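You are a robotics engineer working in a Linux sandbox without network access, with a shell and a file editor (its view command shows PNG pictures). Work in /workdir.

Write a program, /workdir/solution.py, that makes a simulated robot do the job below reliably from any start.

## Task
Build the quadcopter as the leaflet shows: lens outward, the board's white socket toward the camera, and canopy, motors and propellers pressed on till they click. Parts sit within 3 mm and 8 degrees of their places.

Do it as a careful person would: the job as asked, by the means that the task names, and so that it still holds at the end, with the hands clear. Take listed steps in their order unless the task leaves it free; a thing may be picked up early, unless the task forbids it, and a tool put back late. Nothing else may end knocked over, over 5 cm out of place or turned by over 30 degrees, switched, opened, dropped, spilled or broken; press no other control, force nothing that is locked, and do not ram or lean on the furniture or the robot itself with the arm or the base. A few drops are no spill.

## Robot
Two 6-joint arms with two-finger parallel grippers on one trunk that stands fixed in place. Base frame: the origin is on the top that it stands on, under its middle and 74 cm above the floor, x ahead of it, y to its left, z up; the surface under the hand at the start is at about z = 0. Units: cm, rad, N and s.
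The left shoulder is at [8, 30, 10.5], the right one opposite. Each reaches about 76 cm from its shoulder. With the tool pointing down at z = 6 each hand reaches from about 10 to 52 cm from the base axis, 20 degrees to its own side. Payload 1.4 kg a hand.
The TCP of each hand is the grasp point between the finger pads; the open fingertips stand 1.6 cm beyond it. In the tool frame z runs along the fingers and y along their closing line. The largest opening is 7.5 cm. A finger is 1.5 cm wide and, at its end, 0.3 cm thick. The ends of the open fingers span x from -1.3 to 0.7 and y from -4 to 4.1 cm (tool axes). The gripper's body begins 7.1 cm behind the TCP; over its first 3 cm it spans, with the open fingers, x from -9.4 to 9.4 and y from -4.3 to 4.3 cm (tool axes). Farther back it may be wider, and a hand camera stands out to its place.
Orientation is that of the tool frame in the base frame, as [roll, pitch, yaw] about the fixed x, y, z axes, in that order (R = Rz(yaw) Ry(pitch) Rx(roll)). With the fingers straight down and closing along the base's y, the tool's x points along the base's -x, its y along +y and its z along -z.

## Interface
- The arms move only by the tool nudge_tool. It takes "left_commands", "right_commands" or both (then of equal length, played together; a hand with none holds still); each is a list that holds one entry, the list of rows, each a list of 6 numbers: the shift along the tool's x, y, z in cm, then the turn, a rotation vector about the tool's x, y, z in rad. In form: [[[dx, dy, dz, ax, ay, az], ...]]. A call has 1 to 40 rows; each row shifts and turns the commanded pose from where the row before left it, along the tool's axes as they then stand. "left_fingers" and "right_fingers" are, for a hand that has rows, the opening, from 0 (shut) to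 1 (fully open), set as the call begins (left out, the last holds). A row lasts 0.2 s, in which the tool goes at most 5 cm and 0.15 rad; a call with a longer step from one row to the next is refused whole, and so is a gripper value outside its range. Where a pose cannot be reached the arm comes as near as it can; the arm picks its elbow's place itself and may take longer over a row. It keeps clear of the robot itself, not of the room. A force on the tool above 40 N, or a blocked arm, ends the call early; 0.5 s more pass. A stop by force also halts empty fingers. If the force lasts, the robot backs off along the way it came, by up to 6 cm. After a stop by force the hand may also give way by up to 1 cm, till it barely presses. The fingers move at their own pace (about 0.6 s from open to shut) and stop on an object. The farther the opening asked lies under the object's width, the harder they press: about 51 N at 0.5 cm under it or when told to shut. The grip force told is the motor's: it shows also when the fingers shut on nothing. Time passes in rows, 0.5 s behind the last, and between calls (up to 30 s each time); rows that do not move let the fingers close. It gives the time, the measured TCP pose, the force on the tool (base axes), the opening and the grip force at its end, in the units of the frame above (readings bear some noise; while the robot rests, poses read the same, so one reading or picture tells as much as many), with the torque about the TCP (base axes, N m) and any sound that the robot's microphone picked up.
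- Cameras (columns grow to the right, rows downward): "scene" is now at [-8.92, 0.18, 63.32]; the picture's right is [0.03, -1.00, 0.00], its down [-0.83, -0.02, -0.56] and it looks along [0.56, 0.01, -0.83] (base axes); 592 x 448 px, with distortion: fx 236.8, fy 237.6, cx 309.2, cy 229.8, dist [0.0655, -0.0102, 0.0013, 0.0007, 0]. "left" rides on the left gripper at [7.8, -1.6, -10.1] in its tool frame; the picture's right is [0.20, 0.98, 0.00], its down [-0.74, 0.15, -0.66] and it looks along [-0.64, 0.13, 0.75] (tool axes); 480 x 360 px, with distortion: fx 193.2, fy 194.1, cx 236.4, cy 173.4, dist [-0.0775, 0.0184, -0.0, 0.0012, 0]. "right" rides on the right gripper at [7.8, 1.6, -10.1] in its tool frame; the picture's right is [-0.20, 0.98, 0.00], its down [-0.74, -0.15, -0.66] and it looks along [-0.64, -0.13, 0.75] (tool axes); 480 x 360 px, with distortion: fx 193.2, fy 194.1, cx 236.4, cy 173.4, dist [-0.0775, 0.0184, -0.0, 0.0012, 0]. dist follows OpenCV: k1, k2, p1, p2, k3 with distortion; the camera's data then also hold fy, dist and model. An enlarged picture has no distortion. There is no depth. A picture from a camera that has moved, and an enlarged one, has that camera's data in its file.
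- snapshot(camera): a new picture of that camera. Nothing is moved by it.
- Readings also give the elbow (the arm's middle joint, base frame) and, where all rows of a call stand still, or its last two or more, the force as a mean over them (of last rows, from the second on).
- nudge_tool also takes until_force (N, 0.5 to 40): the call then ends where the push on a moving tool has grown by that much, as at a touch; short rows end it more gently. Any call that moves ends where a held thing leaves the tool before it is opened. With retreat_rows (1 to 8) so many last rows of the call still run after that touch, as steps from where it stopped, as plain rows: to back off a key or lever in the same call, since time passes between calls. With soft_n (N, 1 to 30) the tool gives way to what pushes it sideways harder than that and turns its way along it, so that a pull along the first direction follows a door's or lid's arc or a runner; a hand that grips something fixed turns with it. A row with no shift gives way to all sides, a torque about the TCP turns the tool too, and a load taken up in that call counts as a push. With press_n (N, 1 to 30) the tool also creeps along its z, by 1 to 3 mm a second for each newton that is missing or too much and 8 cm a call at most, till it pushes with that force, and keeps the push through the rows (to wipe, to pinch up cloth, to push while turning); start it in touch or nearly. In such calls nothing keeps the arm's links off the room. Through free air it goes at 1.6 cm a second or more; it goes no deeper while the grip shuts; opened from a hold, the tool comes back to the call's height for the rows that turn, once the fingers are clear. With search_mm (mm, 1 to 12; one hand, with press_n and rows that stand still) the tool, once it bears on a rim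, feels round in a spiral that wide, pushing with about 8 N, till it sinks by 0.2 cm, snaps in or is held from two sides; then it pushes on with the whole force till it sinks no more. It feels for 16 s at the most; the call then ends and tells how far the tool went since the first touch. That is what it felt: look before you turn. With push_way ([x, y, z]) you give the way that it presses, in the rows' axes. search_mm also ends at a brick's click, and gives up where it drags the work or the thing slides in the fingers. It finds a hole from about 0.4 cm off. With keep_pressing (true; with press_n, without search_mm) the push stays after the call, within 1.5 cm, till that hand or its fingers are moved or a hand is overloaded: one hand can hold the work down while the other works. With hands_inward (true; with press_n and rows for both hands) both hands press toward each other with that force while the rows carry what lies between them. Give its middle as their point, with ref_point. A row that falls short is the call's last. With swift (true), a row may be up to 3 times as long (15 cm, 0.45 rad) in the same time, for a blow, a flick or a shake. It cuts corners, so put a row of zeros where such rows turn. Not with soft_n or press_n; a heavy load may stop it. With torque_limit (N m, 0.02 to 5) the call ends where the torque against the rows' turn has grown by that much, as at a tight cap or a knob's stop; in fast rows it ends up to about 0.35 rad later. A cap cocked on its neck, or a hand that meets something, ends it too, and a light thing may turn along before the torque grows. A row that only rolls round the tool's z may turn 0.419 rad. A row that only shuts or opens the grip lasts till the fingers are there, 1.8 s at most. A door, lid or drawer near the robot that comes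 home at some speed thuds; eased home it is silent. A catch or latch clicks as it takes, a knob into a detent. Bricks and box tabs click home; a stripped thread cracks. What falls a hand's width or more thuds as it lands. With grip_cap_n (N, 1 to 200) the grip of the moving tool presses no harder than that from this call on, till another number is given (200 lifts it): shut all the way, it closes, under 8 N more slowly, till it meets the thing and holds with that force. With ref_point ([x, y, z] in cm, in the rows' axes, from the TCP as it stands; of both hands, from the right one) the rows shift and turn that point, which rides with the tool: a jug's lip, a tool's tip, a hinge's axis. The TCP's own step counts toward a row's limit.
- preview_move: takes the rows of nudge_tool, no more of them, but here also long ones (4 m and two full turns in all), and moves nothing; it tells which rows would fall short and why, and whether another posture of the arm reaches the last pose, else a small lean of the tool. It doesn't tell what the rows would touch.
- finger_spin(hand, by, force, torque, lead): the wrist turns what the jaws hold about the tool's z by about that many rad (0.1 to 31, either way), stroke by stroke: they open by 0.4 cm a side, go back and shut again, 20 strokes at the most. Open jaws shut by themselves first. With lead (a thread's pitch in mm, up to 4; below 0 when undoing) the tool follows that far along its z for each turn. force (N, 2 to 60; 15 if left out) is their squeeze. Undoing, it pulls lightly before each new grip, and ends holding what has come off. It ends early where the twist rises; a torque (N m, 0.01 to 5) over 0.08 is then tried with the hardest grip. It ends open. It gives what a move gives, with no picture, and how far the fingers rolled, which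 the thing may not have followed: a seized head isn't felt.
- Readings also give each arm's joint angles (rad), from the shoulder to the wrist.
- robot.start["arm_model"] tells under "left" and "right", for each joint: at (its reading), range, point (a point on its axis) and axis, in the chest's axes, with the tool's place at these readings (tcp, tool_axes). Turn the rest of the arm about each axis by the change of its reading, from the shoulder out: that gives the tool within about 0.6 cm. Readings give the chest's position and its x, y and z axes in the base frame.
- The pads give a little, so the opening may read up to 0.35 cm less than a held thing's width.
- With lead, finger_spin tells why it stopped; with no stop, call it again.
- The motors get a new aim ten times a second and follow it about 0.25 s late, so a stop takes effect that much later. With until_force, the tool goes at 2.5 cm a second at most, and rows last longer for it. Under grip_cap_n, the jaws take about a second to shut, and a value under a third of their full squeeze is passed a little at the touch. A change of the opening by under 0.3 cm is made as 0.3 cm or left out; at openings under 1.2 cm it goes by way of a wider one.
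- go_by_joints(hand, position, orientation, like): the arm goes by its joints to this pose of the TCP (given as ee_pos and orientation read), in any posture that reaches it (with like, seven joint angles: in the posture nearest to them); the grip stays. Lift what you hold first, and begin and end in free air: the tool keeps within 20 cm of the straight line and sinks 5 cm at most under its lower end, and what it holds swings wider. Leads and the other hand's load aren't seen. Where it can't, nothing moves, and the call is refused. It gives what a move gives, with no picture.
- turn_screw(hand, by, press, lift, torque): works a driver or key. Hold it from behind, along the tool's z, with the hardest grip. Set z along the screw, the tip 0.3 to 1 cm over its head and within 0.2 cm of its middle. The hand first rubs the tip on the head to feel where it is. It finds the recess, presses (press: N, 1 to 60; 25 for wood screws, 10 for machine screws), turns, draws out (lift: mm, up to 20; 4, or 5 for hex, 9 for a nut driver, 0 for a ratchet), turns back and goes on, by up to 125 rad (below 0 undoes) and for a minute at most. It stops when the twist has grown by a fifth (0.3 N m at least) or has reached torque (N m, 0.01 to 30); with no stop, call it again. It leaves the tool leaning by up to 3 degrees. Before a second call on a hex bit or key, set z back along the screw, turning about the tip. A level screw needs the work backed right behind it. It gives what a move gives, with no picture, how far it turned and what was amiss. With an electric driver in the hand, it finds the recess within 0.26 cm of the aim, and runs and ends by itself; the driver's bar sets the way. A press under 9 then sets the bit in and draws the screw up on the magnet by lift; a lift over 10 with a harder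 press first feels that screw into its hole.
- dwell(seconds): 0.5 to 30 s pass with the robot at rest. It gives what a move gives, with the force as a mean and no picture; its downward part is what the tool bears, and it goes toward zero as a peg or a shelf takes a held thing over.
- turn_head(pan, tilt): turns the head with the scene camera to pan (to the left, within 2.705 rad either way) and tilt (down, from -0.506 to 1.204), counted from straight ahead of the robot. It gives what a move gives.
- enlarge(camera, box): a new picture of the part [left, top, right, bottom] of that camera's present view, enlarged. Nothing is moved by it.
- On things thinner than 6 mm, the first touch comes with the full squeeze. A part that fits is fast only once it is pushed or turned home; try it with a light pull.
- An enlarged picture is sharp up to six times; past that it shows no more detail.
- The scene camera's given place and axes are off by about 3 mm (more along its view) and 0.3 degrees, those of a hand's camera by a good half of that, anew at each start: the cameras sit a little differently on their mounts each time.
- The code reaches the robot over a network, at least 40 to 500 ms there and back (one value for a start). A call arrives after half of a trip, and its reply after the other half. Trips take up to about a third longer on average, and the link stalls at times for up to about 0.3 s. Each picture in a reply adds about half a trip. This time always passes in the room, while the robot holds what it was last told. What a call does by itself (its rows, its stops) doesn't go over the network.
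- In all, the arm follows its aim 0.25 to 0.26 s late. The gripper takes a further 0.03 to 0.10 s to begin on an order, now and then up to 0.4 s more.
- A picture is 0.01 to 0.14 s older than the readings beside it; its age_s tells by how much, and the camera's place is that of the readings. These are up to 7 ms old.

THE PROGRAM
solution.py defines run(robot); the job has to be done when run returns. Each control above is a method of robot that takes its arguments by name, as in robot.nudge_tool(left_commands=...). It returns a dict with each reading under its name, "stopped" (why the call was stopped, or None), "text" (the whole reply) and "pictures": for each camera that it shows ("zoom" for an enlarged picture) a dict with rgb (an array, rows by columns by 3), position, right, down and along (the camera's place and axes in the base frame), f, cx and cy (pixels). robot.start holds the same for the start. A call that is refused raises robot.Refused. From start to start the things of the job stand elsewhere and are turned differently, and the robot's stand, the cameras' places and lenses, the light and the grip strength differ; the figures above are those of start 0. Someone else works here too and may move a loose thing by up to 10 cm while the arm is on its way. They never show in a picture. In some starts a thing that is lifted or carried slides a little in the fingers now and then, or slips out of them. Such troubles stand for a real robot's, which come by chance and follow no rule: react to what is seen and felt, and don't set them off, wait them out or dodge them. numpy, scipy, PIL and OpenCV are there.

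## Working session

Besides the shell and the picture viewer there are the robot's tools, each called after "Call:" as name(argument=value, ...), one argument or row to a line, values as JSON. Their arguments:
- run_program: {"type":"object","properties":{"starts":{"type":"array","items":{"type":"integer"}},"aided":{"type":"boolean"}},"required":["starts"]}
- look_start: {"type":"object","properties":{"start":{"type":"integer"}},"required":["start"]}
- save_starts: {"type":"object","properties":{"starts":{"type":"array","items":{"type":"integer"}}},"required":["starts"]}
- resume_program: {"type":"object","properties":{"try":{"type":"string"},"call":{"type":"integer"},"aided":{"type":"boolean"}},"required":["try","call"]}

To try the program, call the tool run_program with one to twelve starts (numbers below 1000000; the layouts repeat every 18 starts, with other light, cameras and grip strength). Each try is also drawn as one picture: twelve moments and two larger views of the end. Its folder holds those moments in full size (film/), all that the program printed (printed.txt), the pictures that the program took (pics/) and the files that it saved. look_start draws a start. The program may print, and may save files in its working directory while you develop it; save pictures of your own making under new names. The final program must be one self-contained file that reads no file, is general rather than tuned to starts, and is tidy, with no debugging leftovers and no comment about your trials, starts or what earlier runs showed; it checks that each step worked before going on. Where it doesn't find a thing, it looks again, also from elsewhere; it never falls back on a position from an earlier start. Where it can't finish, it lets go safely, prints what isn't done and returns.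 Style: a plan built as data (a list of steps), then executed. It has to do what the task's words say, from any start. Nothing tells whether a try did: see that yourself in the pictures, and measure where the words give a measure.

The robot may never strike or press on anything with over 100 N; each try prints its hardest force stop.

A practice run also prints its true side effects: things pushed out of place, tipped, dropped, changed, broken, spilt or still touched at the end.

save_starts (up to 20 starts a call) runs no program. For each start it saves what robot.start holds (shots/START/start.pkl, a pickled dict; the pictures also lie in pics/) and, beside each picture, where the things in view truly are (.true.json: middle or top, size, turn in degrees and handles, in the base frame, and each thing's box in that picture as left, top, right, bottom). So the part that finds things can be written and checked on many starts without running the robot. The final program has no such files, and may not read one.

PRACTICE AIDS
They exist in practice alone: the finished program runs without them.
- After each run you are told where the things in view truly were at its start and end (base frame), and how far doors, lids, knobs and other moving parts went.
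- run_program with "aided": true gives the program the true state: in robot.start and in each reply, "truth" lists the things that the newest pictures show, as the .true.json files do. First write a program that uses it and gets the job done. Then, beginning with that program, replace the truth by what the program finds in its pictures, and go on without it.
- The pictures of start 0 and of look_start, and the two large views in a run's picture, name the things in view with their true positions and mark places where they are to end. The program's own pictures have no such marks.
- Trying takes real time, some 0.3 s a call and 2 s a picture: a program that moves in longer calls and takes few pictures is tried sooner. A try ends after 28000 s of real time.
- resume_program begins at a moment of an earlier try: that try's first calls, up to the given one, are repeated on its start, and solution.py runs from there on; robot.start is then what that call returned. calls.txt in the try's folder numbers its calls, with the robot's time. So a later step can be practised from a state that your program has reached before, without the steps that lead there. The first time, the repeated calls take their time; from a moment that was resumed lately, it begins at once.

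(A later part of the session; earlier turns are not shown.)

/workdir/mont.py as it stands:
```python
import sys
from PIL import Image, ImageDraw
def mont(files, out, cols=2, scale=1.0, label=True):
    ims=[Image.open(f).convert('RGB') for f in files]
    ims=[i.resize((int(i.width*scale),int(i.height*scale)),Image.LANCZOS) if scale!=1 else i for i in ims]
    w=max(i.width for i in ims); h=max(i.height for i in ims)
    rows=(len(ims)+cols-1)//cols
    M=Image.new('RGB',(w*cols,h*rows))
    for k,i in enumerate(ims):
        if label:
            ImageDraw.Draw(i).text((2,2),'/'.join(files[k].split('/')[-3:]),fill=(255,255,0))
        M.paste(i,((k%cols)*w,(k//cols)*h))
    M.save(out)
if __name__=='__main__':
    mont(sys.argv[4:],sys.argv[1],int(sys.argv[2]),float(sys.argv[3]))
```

View /workdir/tmp/a.png

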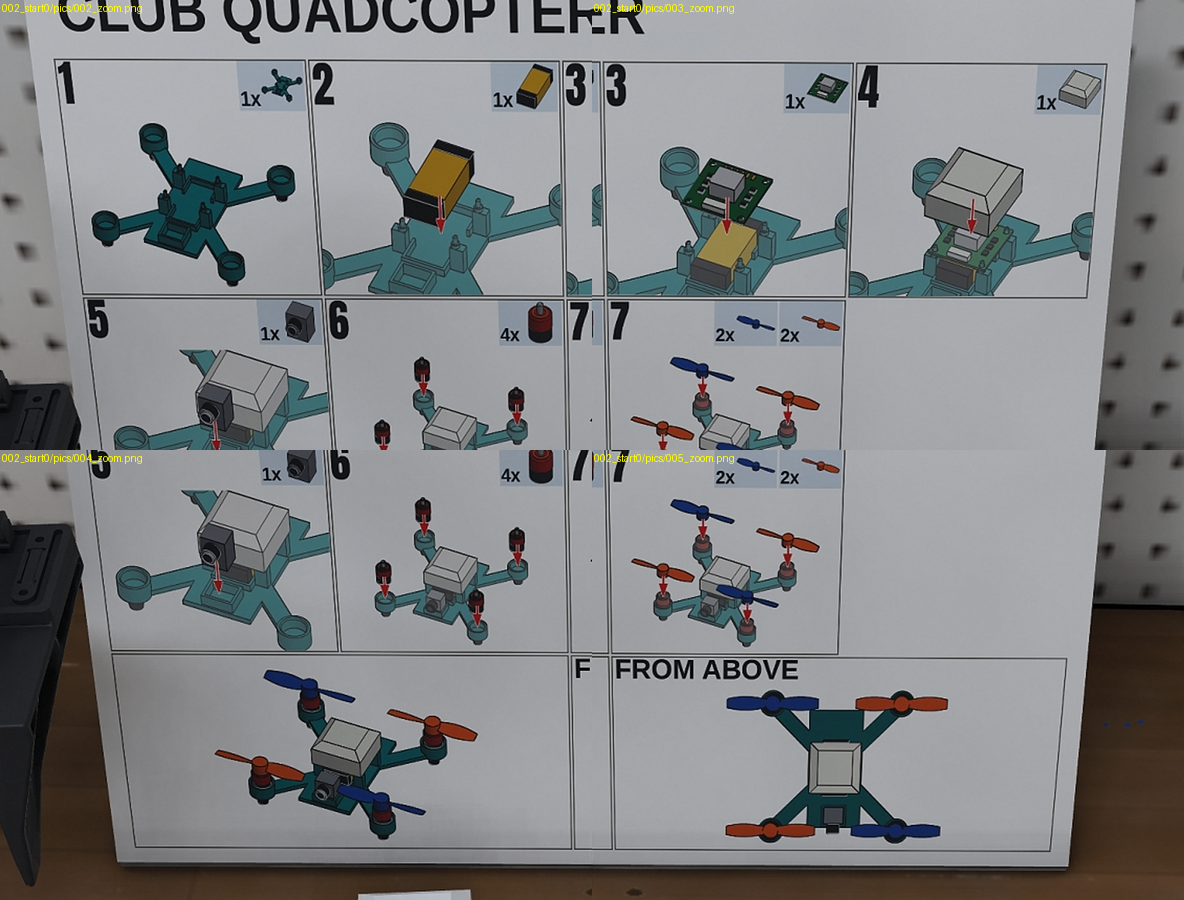

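View /workdir/tmp/b.png

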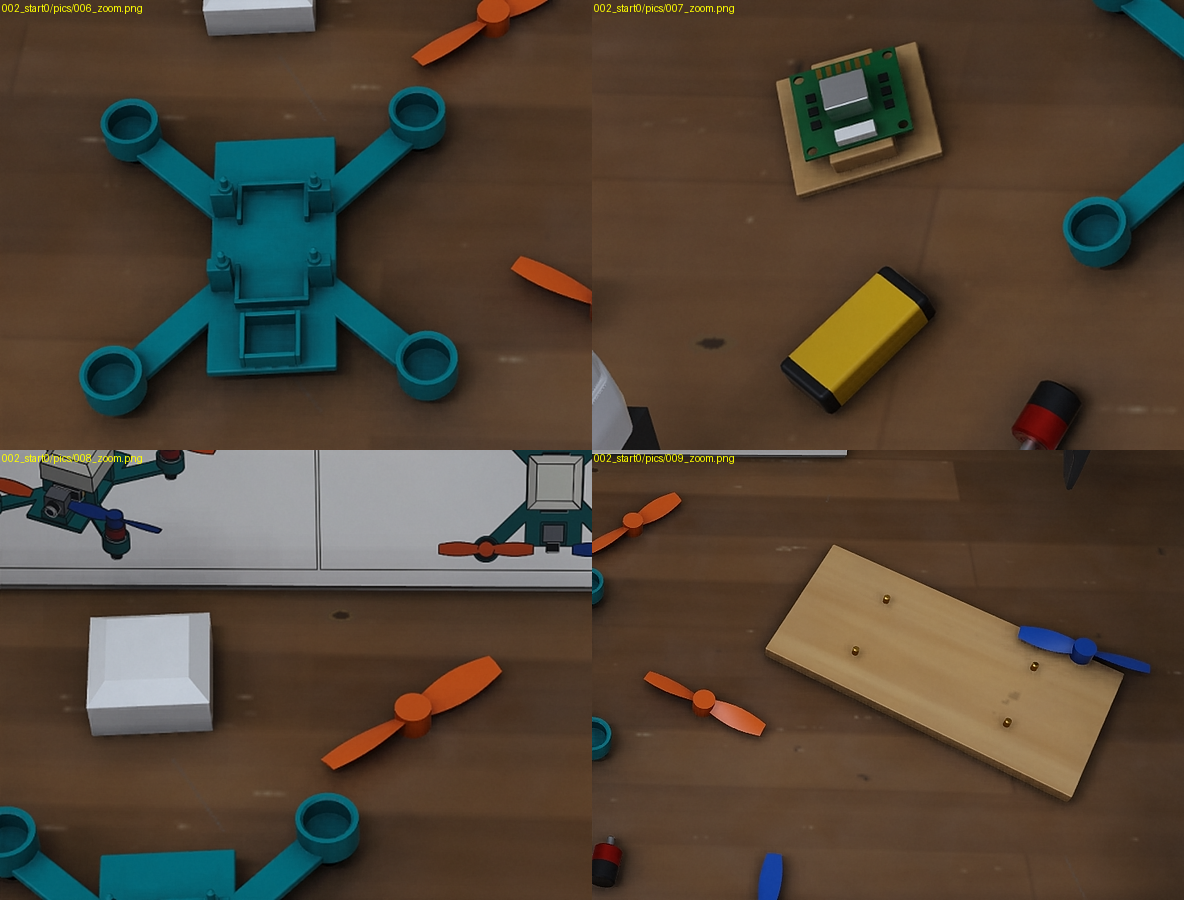

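```bash
cd /workdir; python3 - <<'EOF'
import json
for s in range(18):
    seen={}
    for c in ('scene','left','right'):
        d=json.load(open(f'shots/{s}/pics/000_{c}.true.json'))
        for t in d['things']:
            seen[(t['name'],tuple(t['centre']))]=t
    print('--- start',s)
    for k,t in sorted(seen.items()):
        print('  ',t['name'],t['centre'],t['size'],t['yaw'],t['tilt'],t['foot_top_z'])
EOF
```

```text
--- start 0
   blue propeller [14.1, -6.6, 0.6] [8.8, 1.5, 1.1] -10.0 0 [0.0, 1.1]
   blue propeller [33.7, -29.1, 1.5] [8.8, 1.5, 1.1] -109.0 0 [0.9, 2.0]
   board rest [30.6, 27.8, 0.7] [6.0, 6.0, 1.3] -68.0 0 [0.0, 1.3]
   flight battery [20.2, 25.4, 0.8] [2.5, 5.5, 1.6] 55.0 0 [0.0, 1.6]
   flight board [30.6, 27.8, 1.9] [4.4, 4.4, 1.2] -68.0 0 [1.3, 2.5]
   orange propeller [29.3, -3.1, 0.6] [8.8, 1.5, 1.1] -118.0 0 [0.0, 1.1]
   orange propeller [44.9, 2.2, 0.6] [8.8, 1.5, 1.1] 130.0 0 [0.0, 1.1]
   propeller board [33.0, -19.6, 0.8] [22.0, 11.0, 1.5] -120.0 0 [0.0, 1.5]
   quadcopter frame [31.3, 10.9, 2.0] [14.8, 14.8, 4.0] -85.0 0 [0.0, 4.1]
   quadcopter leaflet [61.8, 6.7, 13.3] [42.0, 19.3, 26.5] -89.0 0 [0.0, 26.5]
   quadcopter motor [16.8, 17.7, 0.9] [1.8, 1.8, 3.0] 158.0 90 [0.0, 1.8]
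   quadcopter motor [17.7, 3.0, 0.9] [1.8, 1.8, 3.0] -11.0 90 [0.0, 1.8]
   quadcopter motor [38.2, 44.3, 0.9] [1.8, 1.8, 3.0] -13.0 90 [0.0, 1.8]
   quadcopter motor [42.3, 33.1, 0.9] [1.8, 1.8, 3.0] -11.0 90 [0.0, 1.8]
   white canopy [46.5, 13.1, 1.3] [5.0, 5.0, 2.5] -85.0 0 [0.0, 2.5]
--- start 1
   blue propeller [17.6, -15.4, 0.6] [8.8, 1.5, 1.1] -137.0 0 [0.0, 1.1]
   blue propeller [34.0, -13.8, 1.5] [8.8, 1.5, 1.1] 95.0 0 [0.9, 2.0]
   board rest [36.0, 24.3, 0.7] [6.0, 6.0, 1.3] -122.0 0 [0.0, 1.3]
   flight battery [31.4, 34.0, 0.8] [2.5, 5.5, 1.6] 176.0 0 [0.0, 1.6]
   flight board [36.0, 24.3, 1.9] [4.4, 4.4, 1.2] -122.0 0 [1.3, 2.5]
   flight camera [23.3, 33.1, 1.2] [1.9, 2.6, 2.4] 50.0 0 [0.0, 2.4]
   orange propeller [40.9, 4.0, 0.6] [8.8, 1.5, 1.1] -96.0 0 [0.0, 1.1]
   orange propeller [42.4, -29.5, 0.6] [8.8, 1.5, 1.1] 14.0 0 [0.0, 1.1]
   propeller board [34.8, -14.5, 0.8] [22.0, 11.0, 1.5] -90.0 0 [0.0, 1.5]
   quadcopter frame [22.8, 7.4, 2.0] [14.8, 14.8, 4.0] -81.0 0 [0.0, 4.1]
   quadcopter leaflet [60.9, 10.0, 13.3] [42.0, 19.3, 26.5] -90.0 0 [0.0, 26.5]
   quadcopter motor [34.6, 9.6, 0.9] [1.8, 1.8, 3.0] 155.0 90 [0.0, 1.8]
   quadcopter motor [38.2, 15.3, 0.9] [1.8, 1.8, 3.0] -116.0 90 [0.0, 1.8]
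   quadcopter motor [44.7, 46.0, 0.9] [1.8, 1.8, 3.0] 5.0 90 [0.0, 1.8]
   quadcopter motor [46.6, 17.0, 0.9] [1.8, 1.8, 3.0] 178.0 90 [0.0, 1.8]
   white canopy [46.1, -1.6, 1.3] [5.0, 5.0, 2.5] -90.0 0 [0.0, 2.5]
--- start 2
   blue propeller [21.7, -18.3, 0.6] [8.8, 1.5, 1.1] -89.0 0 [0.0, 1.1]
   blue propeller [27.9, -21.7, 1.5] [8.8, 1.5, 1.1] -114.0 4 [0.6, 2.4]
   board rest [38.9, 20.5, 0.7] [6.0, 6.0, 1.3] -106.0 0 [0.0, 1.3]
   flight battery [13.3, 10.2, 0.8] [2.5, 5.5, 1.6] -75.0 0 [0.0, 1.6]
   flight board [38.9, 20.5, 1.9] [4.4, 4.4, 1.2] -106.0 0 [1.3, 2.5]
   flight camera [32.4, 16.5, 1.2] [1.9, 2.6, 2.4] 5.0 0 [0.0, 2.4]
   orange propeller [13.9, -20.5, 0.6] [8.8, 1.5, 1.1] 4.0 0 [0.0, 1.1]
   orange propeller [38.7, -10.5, 0.6] [8.8, 1.5, 1.1] -173.0 0 [0.0, 1.1]
   propeller board [30.8, -25.6, 0.8] [22.0, 11.0, 1.5] -88.0 0 [0.0, 1.5]
   quadcopter frame [17.4, -2.9, 2.0] [14.8, 14.8, 4.0] 89.0 0 [0.0, 4.1]
   quadcopter leaflet [56.4, 0.8, 13.3] [42.0, 19.3, 26.5] -91.0 0 [0.0, 26.5]
   quadcopter motor [27.4, 14.7, 0.9] [1.8, 1.8, 3.0] 151.0 90 [0.0, 1.8]
   quadcopter motor [31.6, 8.1, 0.9] [1.8, 1.8, 3.0] -39.0 90 [0.0, 1.8]
   quadcopter motor [32.0, 29.3, 0.9] [1.8, 1.8, 3.0] -79.0 90 [0.0, 1.8]
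   quadcopter motor [40.4, -2.6, 0.9] [1.8, 1.8, 3.0] -32.0 90 [0.0, 1.8]
   white canopy [43.6, -27.7, 1.3] [5.0, 5.0, 2.5] -166.0 0 [0.0, 2.5]
--- start 3
   blue propeller [24.8, -25.6, 0.6] [8.8, 1.5, 1.1] 18.0 0 [0.0, 1.1]
   blue propeller [41.7, -6.6, 1.5] [8.8, 1.5, 1.1] 166.0 0 [0.9, 2.0]
   board rest [45.5, 27.4, 0.7] [6.0, 6.0, 1.3] -94.0 0 [0.0, 1.3]
   flight battery [45.3, 37.5, 0.8] [2.5, 5.5, 1.6] 36.0 0 [0.0, 1.6]
   flight board [45.5, 27.4, 1.9] [4.4, 4.4, 1.2] -94.0 0 [1.3, 2.5]
   flight camera [37.8, 26.4, 1.2] [1.9, 2.6, 2.4] -112.0 0 [0.0, 2.4]
   orange propeller [39.0, 18.5, 0.6] [8.8, 1.5, 1.1] 25.0 0 [0.0, 1.1]
   orange propeller [40.7, 0.2, 1.5] [8.8, 1.5, 1.1] 4.0 0 [0.9, 2.0]
   propeller board [41.9, -9.3, 0.8] [22.0, 11.0, 1.5] -82.0 0 [0.0, 1.5]
   quadcopter frame [21.6, 15.6, 2.0] [14.8, 14.8, 4.0] 55.0 0 [0.0, 4.1]
   quadcopter leaflet [62.1, 11.8, 13.3] [42.0, 19.3, 26.5] -90.0 0 [0.0, 26.5]
   quadcopter motor [34.4, 31.4, 0.9] [1.8, 1.8, 3.0] -52.0 90 [0.0, 1.8]
   quadcopter motor [37.1, 5.1, 0.9] [1.8, 1.8, 3.0] -2.0 90 [0.0, 1.8]
   quadcopter motor [38.7, 38.4, 0.9] [1.8, 1.8, 3.0] -59.0 90 [0.0, 1.8]
   quadcopter motor [47.7, 21.2, 0.9] [1.8, 1.8, 3.0] -126.0 90 [0.0, 1.8]
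   white canopy [43.6, 9.5, 1.3] [5.0, 5.0, 2.5] -104.0 0 [0.0, 2.5]
--- start 4
   blue propeller [44.5, -15.4, 0.6] [8.8, 1.5, 1.1] 122.0 0 [0.0, 1.1]
   blue propeller [49.8, -43.1, 0.6] [8.8, 1.5, 1.1] -14.0 0 [0.0, 1.1]
   board rest [37.7, 8.6, 0.7] [6.0, 6.0, 1.3] -61.0 0 [0.0, 1.3]
   flight battery [40.2, 20.0, 0.8] [2.5, 5.5, 1.6] -148.0 0 [0.0, 1.6]
   flight board [37.7, 8.6, 1.9] [4.4, 4.4, 1.2] -61.0 0 [1.3, 2.5]
   flight camera [28.3, 4.4, 1.2] [1.9, 2.6, 2.4] -114.0 0 [0.0, 2.4]
   orange propeller [31.9, -13.0, 0.6] [8.8, 1.5, 1.1] -85.0 0 [0.0, 1.1]
   propeller board [23.1, -34.1, 0.8] [22.0, 11.0, 1.5] -64.0 0 [0.0, 1.5]
   quadcopter frame [18.0, -9.3, 2.0] [14.8, 14.8, 4.0] 98.0 0 [0.0, 4.1]
   quadcopter leaflet [60.9, -10.0, 13.3] [42.0, 19.3, 26.5] -90.0 0 [0.0, 26.5]
   quadcopter motor [11.0, 2.6, 0.9] [1.8, 1.8, 3.0] -41.0 90 [0.0, 1.8]
   quadcopter motor [21.8, 5.9, 0.9] [1.8, 1.8, 3.0] 174.0 90 [0.0, 1.8]
   quadcopter motor [35.3, -0.2, 0.9] [1.8, 1.8, 3.0] 175.0 90 [0.0, 1.8]
   quadcopter motor [45.1, 10.7, 0.9] [1.8, 1.8, 3.0] -150.0 90 [0.0, 1.8]
   scrap tray [18.8, 56.5, 1.1] [11.0, 9.0, 2.2] -90.0 0 [0.0, 2.2]
   white canopy [40.7, -29.2, 1.3] [5.0, 5.0, 2.5] -64.0 0 [0.0, 2.5]
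--- start 5
   blue propeller [16.2, -21.3, 0.6] [8.8, 1.5, 1.1] -41.0 0 [0.0, 1.1]
   blue propeller [20.2, -13.7, 0.6] [8.8, 1.5, 1.1] -178.0 0 [0.0, 1.1]
   board rest [44.4, 16.3, 0.7] [6.0, 6.0, 1.3] -97.0 0 [0.0, 1.3]
   flight battery [43.3, 25.0, 0.8] [2.5, 5.5, 1.6] -83.0 0 [0.0, 1.6]
   flight board [44.4, 16.3, 1.9] [4.4, 4.4, 1.2] -97.0 0 [1.3, 2.5]
   flight camera [44.9, 7.9, 1.2] [1.9, 2.6, 2.4] 23.0 0 [0.0, 2.4]
   orange propeller [39.1, 1.3, 0.6] [8.8, 1.5, 1.1] 89.0 0 [0.0, 1.1]
   orange propeller [41.3, -18.1, 1.5] [8.8, 1.5, 1.1] 105.0 1 [0.8, 2.1]
   propeller board [40.7, -26.5, 0.8] [22.0, 11.0, 1.5] -75.0 0 [0.0, 1.5]
   quadcopter frame [27.8, 1.4, 2.0] [14.8, 14.8, 4.0] 99.0 0 [0.0, 4.1]
   quadcopter leaflet [60.9, 0.0, 13.3] [42.0, 19.3, 26.5] -90.0 0 [0.0, 26.5]
   quadcopter motor [23.0, 14.4, 0.9] [1.8, 1.8, 3.0] -145.0 90 [0.0, 1.8]
   quadcopter motor [31.7, 20.4, 0.9] [1.8, 1.8, 3.0] 2.0 90 [0.0, 1.8]
   quadcopter motor [41.7, -7.0, 0.9] [1.8, 1.8, 3.0] 3.0 90 [0.0, 1.8]
   quadcopter motor [51.4, 34.0, 0.9] [1.8, 1.8, 3.0] 148.0 90 [0.0, 1.8]
   white canopy [45.7, 0.4, 1.3] [5.0, 5.0, 2.5] 71.0 0 [0.0, 2.5]
--- start 6
   blue propeller [41.9, -6.0, 0.6] [8.8, 1.5, 1.1] -180.0 0 [0.0, 1.1]
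   blue propeller [53.7, -30.2, 0.6] [8.8, 1.5, 1.1] 43.0 0 [0.0, 1.1]
   board rest [40.2, 23.3, 0.7] [6.0, 6.0, 1.3] -96.0 0 [0.0, 1.3]
   flight battery [33.3, 20.3, 0.8] [2.5, 5.5, 1.6] 169.0 0 [0.0, 1.6]
   flight board [40.2, 23.3, 1.9] [4.4, 4.4, 1.2] -96.0 0 [1.3, 2.5]
   flight camera [30.9, 35.2, 1.2] [1.9, 2.6, 2.4] -56.0 0 [0.0, 2.4]
   orange propeller [15.4, -22.7, 0.6] [8.8, 1.5, 1.1] 173.0 0 [0.0, 1.1]
   orange propeller [43.3, 7.5, 0.6] [8.8, 1.5, 1.1] -113.0 0 [0.0, 1.1]
   propeller board [34.8, -24.5, 0.8] [22.0, 11.0, 1.5] -90.0 0 [0.0, 1.5]
   quadcopter frame [26.7, -2.4, 2.0] [14.8, 14.8, 4.0] -93.0 0 [0.0, 4.1]
   quadcopter leaflet [60.4, -0.6, 13.3] [42.0, 19.3, 26.5] -93.0 0 [0.0, 26.5]
   quadcopter motor [15.7, 10.2, 0.9] [1.8, 1.8, 3.0] 93.0 90 [0.0, 1.8]
   quadcopter motor [22.4, 19.1, 0.9] [1.8, 1.8, 3.0] 49.0 90 [0.0, 1.8]
   quadcopter motor [30.9, 26.2, 0.9] [1.8, 1.8, 3.0] 24.0 90 [0.0, 1.8]
   quadcopter motor [50.3, 24.1, 0.9] [1.8, 1.8, 3.0] -45.0 90 [0.0, 1.8]
   white canopy [23.2, -35.6, 1.3] [5.0, 5.0, 2.5] 14.0 0 [0.0, 2.5]
--- start 7
   blue propeller [21.1, -14.3, 0.6] [8.8, 1.5, 1.1] -106.0 0 [0.0, 1.1]
   blue propeller [22.9, -36.0, 0.6] [8.8, 1.5, 1.1] -14.0 0 [0.0, 1.1]
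   board rest [30.8, 5.0, 0.7] [6.0, 6.0, 1.3] -96.0 0 [0.0, 1.3]
   flight battery [39.7, 6.5, 0.8] [2.5, 5.5, 1.6] 44.0 0 [0.0, 1.6]
   flight board [30.8, 5.0, 1.9] [4.4, 4.4, 1.2] -96.0 0 [1.3, 2.5]
   flight camera [25.4, 38.1, 1.2] [1.9, 2.6, 2.4] 39.0 0 [0.0, 2.4]
   orange propeller [28.8, 17.8, 0.6] [8.8, 1.5, 1.1] 37.0 0 [0.0, 1.1]
   orange propeller [30.1, -26.8, 1.5] [8.8, 1.5, 1.1] 15.0 0 [0.9, 2.0]
   propeller board [34.8, -24.5, 0.8] [22.0, 11.0, 1.5] -90.0 0 [0.0, 1.5]
   quadcopter frame [14.3, -0.1, 2.0] [14.8, 14.8, 4.0] -82.0 0 [0.0, 4.1]
   quadcopter leaflet [61.5, 1.8, 13.3] [42.0, 19.3, 26.5] -91.0 0 [0.0, 26.5]
   quadcopter motor [14.7, 19.9, 0.9] [1.8, 1.8, 3.0] 101.0 90 [0.0, 1.8]
   quadcopter motor [21.2, 13.7, 0.9] [1.8, 1.8, 3.0] -65.0 90 [0.0, 1.8]
   quadcopter motor [41.4, 16.9, 0.9] [1.8, 1.8, 3.0] 89.0 90 [0.0, 1.8]
   quadcopter motor [48.1, 27.9, 0.9] [1.8, 1.8, 3.0] -92.0 90 [0.0, 1.8]
   white canopy [45.9, -1.2, 1.3] [5.0, 5.0, 2.5] -81.0 0 [0.0, 2.5]
--- start 8
   blue propeller [18.9, 8.0, 0.6] [8.8, 1.5, 1.1] -54.0 0 [0.0, 1.1]
   blue propeller [29.2, -38.9, 0.6] [8.8, 1.5, 1.1] 139.0 0 [0.0, 1.1]
   board rest [35.7, 11.2, 0.7] [6.0, 6.0, 1.3] -102.0 0 [0.0, 1.3]
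   flight battery [19.3, 17.4, 0.8] [2.5, 5.5, 1.6] -58.0 0 [0.0, 1.6]
   flight board [35.7, 11.2, 1.9] [4.4, 4.4, 1.2] -102.0 0 [1.3, 2.5]
   flight camera [28.7, 27.2, 1.2] [1.9, 2.6, 2.4] 121.0 0 [0.0, 2.4]
   orange propeller [13.9, -7.4, 0.6] [8.8, 1.5, 1.1] 25.0 0 [0.0, 1.1]
   orange propeller [49.3, -34.9, 0.6] [8.8, 1.5, 1.1] 135.0 0 [0.0, 1.1]
   propeller board [34.8, -24.5, 0.8] [22.0, 11.0, 1.5] -90.0 0 [0.0, 1.5]
   quadcopter frame [40.7, -3.1, 2.0] [14.8, 14.8, 4.0] -79.0 0 [0.0, 4.1]
   quadcopter leaflet [61.1, -3.1, 13.3] [42.0, 19.3, 26.5] -90.0 0 [0.0, 26.5]
   quadcopter motor [23.2, -5.4, 0.9] [1.8, 1.8, 3.0] 11.0 90 [0.0, 1.8]
   quadcopter motor [23.2, 32.4, 0.9] [1.8, 1.8, 3.0] 47.0 90 [0.0, 1.8]
   quadcopter motor [26.4, 2.0, 0.9] [1.8, 1.8, 3.0] 41.0 90 [0.0, 1.8]
   quadcopter motor [49.5, 21.9, 0.9] [1.8, 1.8, 3.0] -134.0 90 [0.0, 1.8]
   white canopy [45.4, -23.9, 1.3] [5.0, 5.0, 2.5] -27.0 0 [0.0, 2.5]
--- start 9
   blue propeller [-0.5, -19.6, 0.6] [8.8, 1.5, 1.1] -135.0 0 [0.0, 1.1]
   blue propeller [24.4, -27.1, 1.5] [8.8, 1.5, 1.1] 161.0 0 [0.9, 2.0]
   board rest [35.1, 16.6, 0.7] [6.0, 6.0, 1.3] -60.0 0 [0.0, 1.3]
   flight battery [30.1, 33.4, 0.8] [2.5, 5.5, 1.6] 117.0 0 [0.0, 1.6]
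   flight board [35.1, 16.6, 1.9] [4.4, 4.4, 1.2] -60.0 0 [1.3, 2.5]
   flight camera [40.3, 24.8, 1.2] [1.9, 2.6, 2.4] 50.0 0 [0.0, 2.4]
   orange propeller [12.7, -21.7, 0.6] [8.8, 1.5, 1.1] 91.0 0 [0.0, 1.1]
   orange propeller [38.3, -28.0, 0.6] [8.8, 1.5, 1.1] 141.0 0 [0.0, 1.1]
   propeller board [25.3, -25.6, 0.8] [22.0, 11.0, 1.5] -88.0 0 [0.0, 1.5]
   quadcopter frame [17.1, 1.7, 2.0] [14.8, 14.8, 4.0] -93.0 0 [0.0, 4.1]
   quadcopter leaflet [50.9, 0.0, 13.3] [42.0, 19.3, 26.5] -90.0 0 [0.0, 26.5]
   quadcopter motor [5.8, 10.4, 0.9] [1.8, 1.8, 3.0] -67.0 90 [0.0, 1.8]
   quadcopter motor [17.5, 12.8, 0.9] [1.8, 1.8, 3.0] -59.0 90 [0.0, 1.8]
   quadcopter motor [30.1, 2.3, 0.9] [1.8, 1.8, 3.0] -177.0 90 [0.0, 1.8]
   quadcopter motor [30.3, -4.0, 0.9] [1.8, 1.8, 3.0] -124.0 90 [0.0, 1.8]
   white canopy [35.4, -12.8, 1.3] [5.0, 5.0, 2.5] -88.0 0 [0.0, 2.5]
--- start 10
   blue propeller [14.5, -46.8, 0.6] [8.8, 1.5, 1.1] 17.0 0 [0.0, 1.1]
   blue propeller [44.1, -34.5, 0.6] [8.8, 1.5, 1.1] -104.0 0 [0.0, 1.1]
   board rest [40.1, 8.1, 0.7] [6.0, 6.0, 1.3] -94.0 0 [0.0, 1.3]
   flight battery [35.9, 28.8, 0.8] [2.5, 5.5, 1.6] -34.0 0 [0.0, 1.6]
   flight board [40.1, 8.1, 1.9] [4.4, 4.4, 1.2] -94.0 0 [1.3, 2.5]
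   flight camera [34.4, -5.8, 1.2] [1.9, 2.6, 2.4] -121.0 0 [0.0, 2.4]
   orange propeller [20.4, -18.4, 0.6] [8.8, 1.5, 1.1] 171.0 0 [0.0, 1.1]
   orange propeller [54.4, -35.7, 0.6] [8.8, 1.5, 1.1] 20.0 0 [0.0, 1.1]
   propeller board [34.8, -34.5, 0.8] [22.0, 11.0, 1.5] -90.0 0 [0.0, 1.5]
   quadcopter frame [15.3, -3.4, 2.0] [14.8, 14.8, 4.0] -1.0 0 [0.0, 4.1]
   quadcopter leaflet [61.5, -7.8, 13.3] [42.0, 19.3, 26.5] -92.0 0 [0.0, 26.5]
   quadcopter motor [21.7, 9.2, 0.9] [1.8, 1.8, 3.0] -98.0 90 [0.0, 1.8]
   quadcopter motor [29.3, -6.7, 0.9] [1.8, 1.8, 3.0] 25.0 90 [0.0, 1.8]
   quadcopter motor [44.3, -6.1, 0.9] [1.8, 1.8, 3.0] 19.0 90 [0.0, 1.8]
   quadcopter motor [46.6, -23.6, 0.9] [1.8, 1.8, 3.0] -145.0 90 [0.0, 1.8]
   white canopy [40.9, -16.6, 1.3] [5.0, 5.0, 2.5] 155.0 0 [0.0, 2.5]
--- start 11
   blue propeller [24.1, -37.4, 0.6] [8.8, 1.5, 1.1] 12.0 0 [0.0, 1.1]
   blue propeller [43.4, -27.9, 0.6] [8.8, 1.5, 1.1] 95.0 0 [0.0, 1.1]
   board rest [39.2, 24.1, 0.7] [6.0, 6.0, 1.3] -99.0 0 [0.0, 1.3]
   flight battery [27.6, 20.5, 0.8] [2.5, 5.5, 1.6] 106.0 0 [0.0, 1.6]
   flight board [39.2, 24.1, 1.9] [4.4, 4.4, 1.2] -99.0 0 [1.3, 2.5]
   flight camera [17.4, 15.6, 1.2] [1.9, 2.6, 2.4] -130.0 0 [0.0, 2.4]
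   orange propeller [19.8, -11.8, 0.6] [8.8, 1.5, 1.1] -112.0 0 [0.0, 1.1]
   orange propeller [36.7, 2.6, 0.6] [8.8, 1.5, 1.1] 142.0 0 [0.0, 1.1]
   propeller board [29.8, -19.5, 0.8] [22.0, 11.0, 1.5] -90.0 0 [0.0, 1.5]
   quadcopter frame [16.7, 2.6, 2.0] [14.8, 14.8, 4.0] 81.0 0 [0.0, 4.1]
   quadcopter leaflet [55.9, 5.0, 13.3] [42.0, 19.3, 26.5] -90.0 0 [0.0, 26.5]
   quadcopter motor [12.0, 16.6, 0.9] [1.8, 1.8, 3.0] -60.0 90 [0.0, 1.8]
   quadcopter motor [24.9, 31.3, 0.9] [1.8, 1.8, 3.0] 29.0 90 [0.0, 1.8]
   quadcopter motor [41.9, 15.0, 0.9] [1.8, 1.8, 3.0] 63.0 90 [0.0, 1.8]
   white canopy [12.4, -16.0, 1.3] [5.0, 5.0, 2.5] -86.0 0 [0.0, 2.5]
--- start 12
   blue propeller [18.7, -19.2, 0.6] [8.8, 1.5, 1.1] 114.0 0 [0.0, 1.1]
   blue propeller [45.2, 1.4, 0.6] [8.8, 1.5, 1.1] 160.0 0 [0.0, 1.1]
   board rest [33.9, 10.0, 0.7] [6.0, 6.0, 1.3] -89.0 0 [0.0, 1.3]
   flight battery [39.7, 27.2, 0.8] [2.5, 5.5, 1.6] -6.0 0 [0.0, 1.6]
   flight board [33.9, 10.0, 1.9] [4.4, 4.4, 1.2] -89.0 0 [1.3, 2.5]
   flight camera [23.8, 21.9, 1.2] [1.9, 2.6, 2.4] 98.0 0 [0.0, 2.4]
   orange propeller [33.8, -36.0, 1.5] [8.8, 1.5, 1.1] 13.0 0 [0.9, 2.0]
   orange propeller [43.7, -7.5, 0.6] [8.8, 1.5, 1.1] -28.0 0 [0.0, 1.1]
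   propeller board [33.0, -24.9, 0.8] [22.0, 11.0, 1.5] -96.0 0 [0.0, 1.5]
   quadcopter frame [24.6, -3.2, 2.0] [14.8, 14.8, 4.0] 97.0 0 [0.0, 4.1]
   quadcopter leaflet [62.2, 0.8, 13.3] [42.0, 19.3, 26.5] -90.0 0 [0.0, 26.5]
   quadcopter motor [31.2, 22.3, 0.9] [1.8, 1.8, 3.0] -36.0 90 [0.0, 1.8]
   quadcopter motor [31.4, 17.1, 0.9] [1.8, 1.8, 3.0] -80.0 90 [0.0, 1.8]
   quadcopter motor [32.5, 29.2, 0.9] [1.8, 1.8, 3.0] -155.0 90 [0.0, 1.8]
   quadcopter motor [38.8, 16.8, 0.9] [1.8, 1.8, 3.0] 175.0 90 [0.0, 1.8]
   white canopy [53.4, -28.8, 1.3] [5.0, 5.0, 2.5] 86.0 0 [0.0, 2.5]
--- start 13
   blue propeller [24.8, -16.0, 0.6] [8.8, 1.5, 1.1] -3.0 7 [-0.4, 1.7]
   blue propeller [51.9, -18.8, 0.6] [8.8, 1.5, 1.1] 78.0 0 [0.0, 1.1]
   board rest [37.4, 32.6, 0.7] [6.0, 6.0, 1.3] -99.0 0 [0.0, 1.3]
   flight battery [20.9, 36.8, 0.8] [2.5, 5.5, 1.6] -150.0 0 [0.0, 1.6]
   flight board [37.4, 32.6, 1.9] [4.4, 4.4, 1.2] -99.0 0 [1.3, 2.5]
   flight camera [47.5, 11.1, 1.2] [1.9, 2.6, 2.4] -43.0 0 [0.0, 2.4]
   orange propeller [21.0, 1.5, 0.6] [8.8, 1.5, 1.1] 73.0 0 [0.0, 1.1]
   orange propeller [31.8, -12.6, 1.5] [8.8, 1.5, 1.1] -69.0 0 [0.9, 2.0]
   propeller board [32.7, -11.6, 0.8] [22.0, 11.0, 1.5] -84.0 0 [0.0, 1.5]
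   quadcopter frame [33.0, 14.2, 2.0] [14.8, 14.8, 4.0] -93.0 0 [0.0, 4.1]
   quadcopter leaflet [61.4, 12.4, 13.3] [42.0, 19.3, 26.5] -90.0 0 [0.0, 26.5]
   quadcopter motor [12.5, 11.1, 0.9] [1.8, 1.8, 3.0] 112.0 90 [0.0, 1.8]
   quadcopter motor [18.5, 26.1, 0.9] [1.8, 1.8, 3.0] 120.0 90 [0.0, 1.8]
   quadcopter motor [45.1, 27.7, 0.9] [1.8, 1.8, 3.0] 116.0 90 [0.0, 1.8]
   quadcopter motor [47.4, 0.0, 0.9] [1.8, 1.8, 3.0] 4.0 90 [0.0, 1.8]
   white canopy [44.5, -7.7, 1.3] [5.0, 5.0, 2.5] -99.0 0 [0.0, 2.5]
--- start 14
   blue propeller [16.9, -20.3, 0.6] [8.8, 1.5, 1.1] 42.0 0 [0.0, 1.1]
   blue propeller [21.1, -33.2, 0.6] [8.8, 1.5, 1.1] -68.0 0 [0.0, 1.1]
   board rest [38.5, 9.8, 0.7] [6.0, 6.0, 1.3] -80.0 0 [0.0, 1.3]
   flight battery [11.6, -8.7, 0.8] [2.5, 5.5, 1.6] -58.0 0 [0.0, 1.6]
   flight board [38.5, 9.8, 1.9] [4.4, 4.4, 1.2] -80.0 0 [1.3, 2.5]
   flight camera [10.8, 16.4, 1.2] [1.9, 2.6, 2.4] 64.0 0 [0.0, 2.4]
   orange propeller [43.9, -36.0, 0.6] [8.8, 1.5, 1.1] 58.0 0 [0.0, 1.1]
   orange propeller [47.6, -45.6, 0.6] [8.8, 1.5, 1.1] -16.0 0 [0.0, 1.1]
   propeller board [34.8, -34.5, 0.8] [22.0, 11.0, 1.5] -90.0 0 [0.0, 1.5]
   quadcopter frame [36.7, -7.7, 2.0] [14.8, 14.8, 4.0] -102.0 0 [0.0, 4.1]
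   quadcopter leaflet [62.0, -7.2, 13.3] [42.0, 19.3, 26.5] -89.0 0 [0.0, 26.5]
   quadcopter motor [16.0, 5.2, 0.9] [1.8, 1.8, 3.0] 73.0 90 [0.0, 1.8]
   quadcopter motor [20.7, -6.6, 0.9] [1.8, 1.8, 3.0] -101.0 90 [0.0, 1.8]
   quadcopter motor [22.5, -1.6, 0.9] [1.8, 1.8, 3.0] -114.0 90 [0.0, 1.8]
   quadcopter motor [45.2, 14.7, 0.9] [1.8, 1.8, 3.0] -110.0 90 [0.0, 1.8]
   white canopy [45.0, -23.9, 1.3] [5.0, 5.0, 2.5] -73.0 0 [0.0, 2.5]
--- start 15
   blue propeller [15.5, 5.3, 0.6] [8.8, 1.5, 1.1] 0.0 0 [0.0, 1.1]
   blue propeller [26.3, -9.6, 0.6] [8.8, 1.5, 1.1] 0.0 6 [-0.4, 1.7]
   board rest [39.7, 25.6, 0.7] [6.0, 6.0, 1.3] -116.0 0 [0.0, 1.3]
   flight battery [36.9, 35.3, 0.8] [2.5, 5.5, 1.6] 96.0 0 [0.0, 1.6]
   flight board [39.7, 25.6, 1.9] [4.4, 4.4, 1.2] -116.0 0 [1.3, 2.5]
   flight camera [22.2, 1.0, 1.2] [1.9, 2.6, 2.4] -150.0 0 [0.0, 2.4]
   orange propeller [21.1, 16.0, 0.6] [8.8, 1.5, 1.1] 104.0 0 [0.0, 1.1]
   orange propeller [22.1, -30.2, 0.6] [8.8, 1.5, 1.1] -6.0 0 [0.0, 1.1]
   propeller board [34.8, -14.5, 0.8] [22.0, 11.0, 1.5] -90.0 0 [0.0, 1.5]
   quadcopter frame [38.7, 7.7, 2.0] [14.8, 14.8, 4.0] 81.0 0 [0.0, 4.1]
   quadcopter leaflet [60.3, 11.1, 13.3] [42.0, 19.3, 26.5] -89.0 0 [0.0, 26.5]
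   quadcopter motor [12.9, 12.3, 0.9] [1.8, 1.8, 3.0] -164.0 90 [0.0, 1.8]
   quadcopter motor [14.8, 29.5, 0.9] [1.8, 1.8, 3.0] 35.0 90 [0.0, 1.8]
   quadcopter motor [27.6, 11.8, 0.9] [1.8, 1.8, 3.0] 98.0 90 [0.0, 1.8]
   quadcopter motor [47.9, 37.2, 0.9] [1.8, 1.8, 3.0] 30.0 90 [0.0, 1.8]
   white canopy [51.7, -19.3, 1.3] [5.0, 5.0, 2.5] 131.0 0 [0.0, 2.5]
--- start 16
   blue propeller [19.4, -15.6, 0.6] [8.8, 1.5, 1.1] 23.0 0 [0.0, 1.1]
   blue propeller [47.5, -36.3, 0.6] [8.8, 1.5, 1.1] 54.0 0 [0.0, 1.1]
   board rest [32.0, 20.3, 0.7] [6.0, 6.0, 1.3] -88.0 0 [0.0, 1.3]
   flight battery [44.1, 3.3, 0.8] [2.5, 5.5, 1.6] -7.0 0 [0.0, 1.6]
   flight board [32.0, 20.3, 1.9] [4.4, 4.4, 1.2] -88.0 0 [1.3, 2.5]
   flight camera [46.2, 20.9, 1.2] [1.9, 2.6, 2.4] -28.0 0 [0.0, 2.4]
   orange propeller [24.3, -36.5, 0.6] [8.8, 1.5, 1.1] 35.0 0 [0.0, 1.1]
   orange propeller [44.5, -21.4, 0.6] [8.8, 1.5, 1.1] 122.0 0 [0.0, 1.1]
   propeller board [34.8, -24.5, 0.8] [22.0, 11.0, 1.5] -90.0 0 [0.0, 1.5]
   quadcopter frame [17.5, 4.9, 2.0] [14.8, 14.8, 4.0] -170.0 0 [0.0, 4.1]
   quadcopter leaflet [60.2, 4.1, 13.3] [42.0, 19.3, 26.5] -92.0 0 [0.0, 26.5]
   quadcopter motor [13.9, 22.4, 0.9] [1.8, 1.8, 3.0] 47.0 90 [0.0, 1.8]
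   quadcopter motor [18.5, 21.4, 0.9] [1.8, 1.8, 3.0] -83.0 90 [0.0, 1.8]
   quadcopter motor [32.6, -1.5, 0.9] [1.8, 1.8, 3.0] 14.0 90 [0.0, 1.8]
   quadcopter motor [43.6, 26.8, 0.9] [1.8, 1.8, 3.0] 119.0 90 [0.0, 1.8]
   white canopy [39.8, -5.7, 1.3] [5.0, 5.0, 2.5] 74.0 0 [0.0, 2.5]
--- start 17
   blue propeller [17.7, -7.1, 0.6] [8.8, 1.5, 1.1] -23.0 0 [0.0, 1.1]
   blue propeller [38.7, -24.9, 1.5] [8.8, 1.5, 1.1] 111.0 0 [0.9, 2.0]
   board rest [37.4, 31.7, 0.7] [6.0, 6.0, 1.3] -77.0 0 [0.0, 1.3]
   flight battery [34.4, 22.2, 0.8] [2.5, 5.5, 1.6] -79.0 0 [0.0, 1.6]
   flight board [37.4, 31.7, 1.9] [4.4, 4.4, 1.2] -77.0 0 [1.3, 2.5]
   flight camera [44.0, 24.6, 1.2] [1.9, 2.6, 2.4] 45.0 0 [0.0, 2.4]
   orange propeller [11.8, -15.8, 0.6] [8.8, 1.5, 1.1] -1.0 0 [0.0, 1.1]
   orange propeller [36.8, -4.0, 1.3] [8.8, 1.5, 1.1] -68.0 18 [-0.6, 3.1]
   propeller board [35.1, -15.6, 0.8] [22.0, 11.0, 1.5] -91.0 0 [0.0, 1.5]
   quadcopter frame [30.3, 10.0, 2.0] [14.8, 14.8, 4.0] -90.0 0 [0.0, 4.1]
   quadcopter leaflet [62.0, 9.2, 13.3] [42.0, 19.3, 26.5] -89.0 0 [0.0, 26.5]
   quadcopter motor [20.2, -0.6, 0.9] [1.8, 1.8, 3.0] -74.0 90 [0.0, 1.8]
   quadcopter motor [24.7, 22.7, 0.9] [1.8, 1.8, 3.0] -41.0 90 [0.0, 1.8]
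   quadcopter motor [33.1, 41.4, 0.9] [1.8, 1.8, 3.0] 164.0 90 [0.0, 1.8]
   quadcopter motor [46.1, 7.8, 0.9] [1.8, 1.8, 3.0] 178.0 90 [0.0, 1.8]
   white canopy [46.0, -11.1, 1.3] [5.0, 5.0, 2.5] -31.0 0 [0.0, 2.5]
```

```bash
cd /workdir; ls shots/1/pics; python3 mont.py tmp/a.png 3 1 shots/{1,2,3,4,5,6}/pics/000_scene.png; python3 mont.py tmp/b.png 3 1 shots/{7,8,9,10,11,12}/pics/000_scene.png; python3 mont.py tmp/c.png 3 1 shots/{13,14,15,16,17,0}/pics/000_scene.png
```

```text
000_left.json
000_left.png
000_left.true.json
000_right.json
000_right.png
000_right.true.json
000_scene.json
000_scene.png
000_scene.true.json
```

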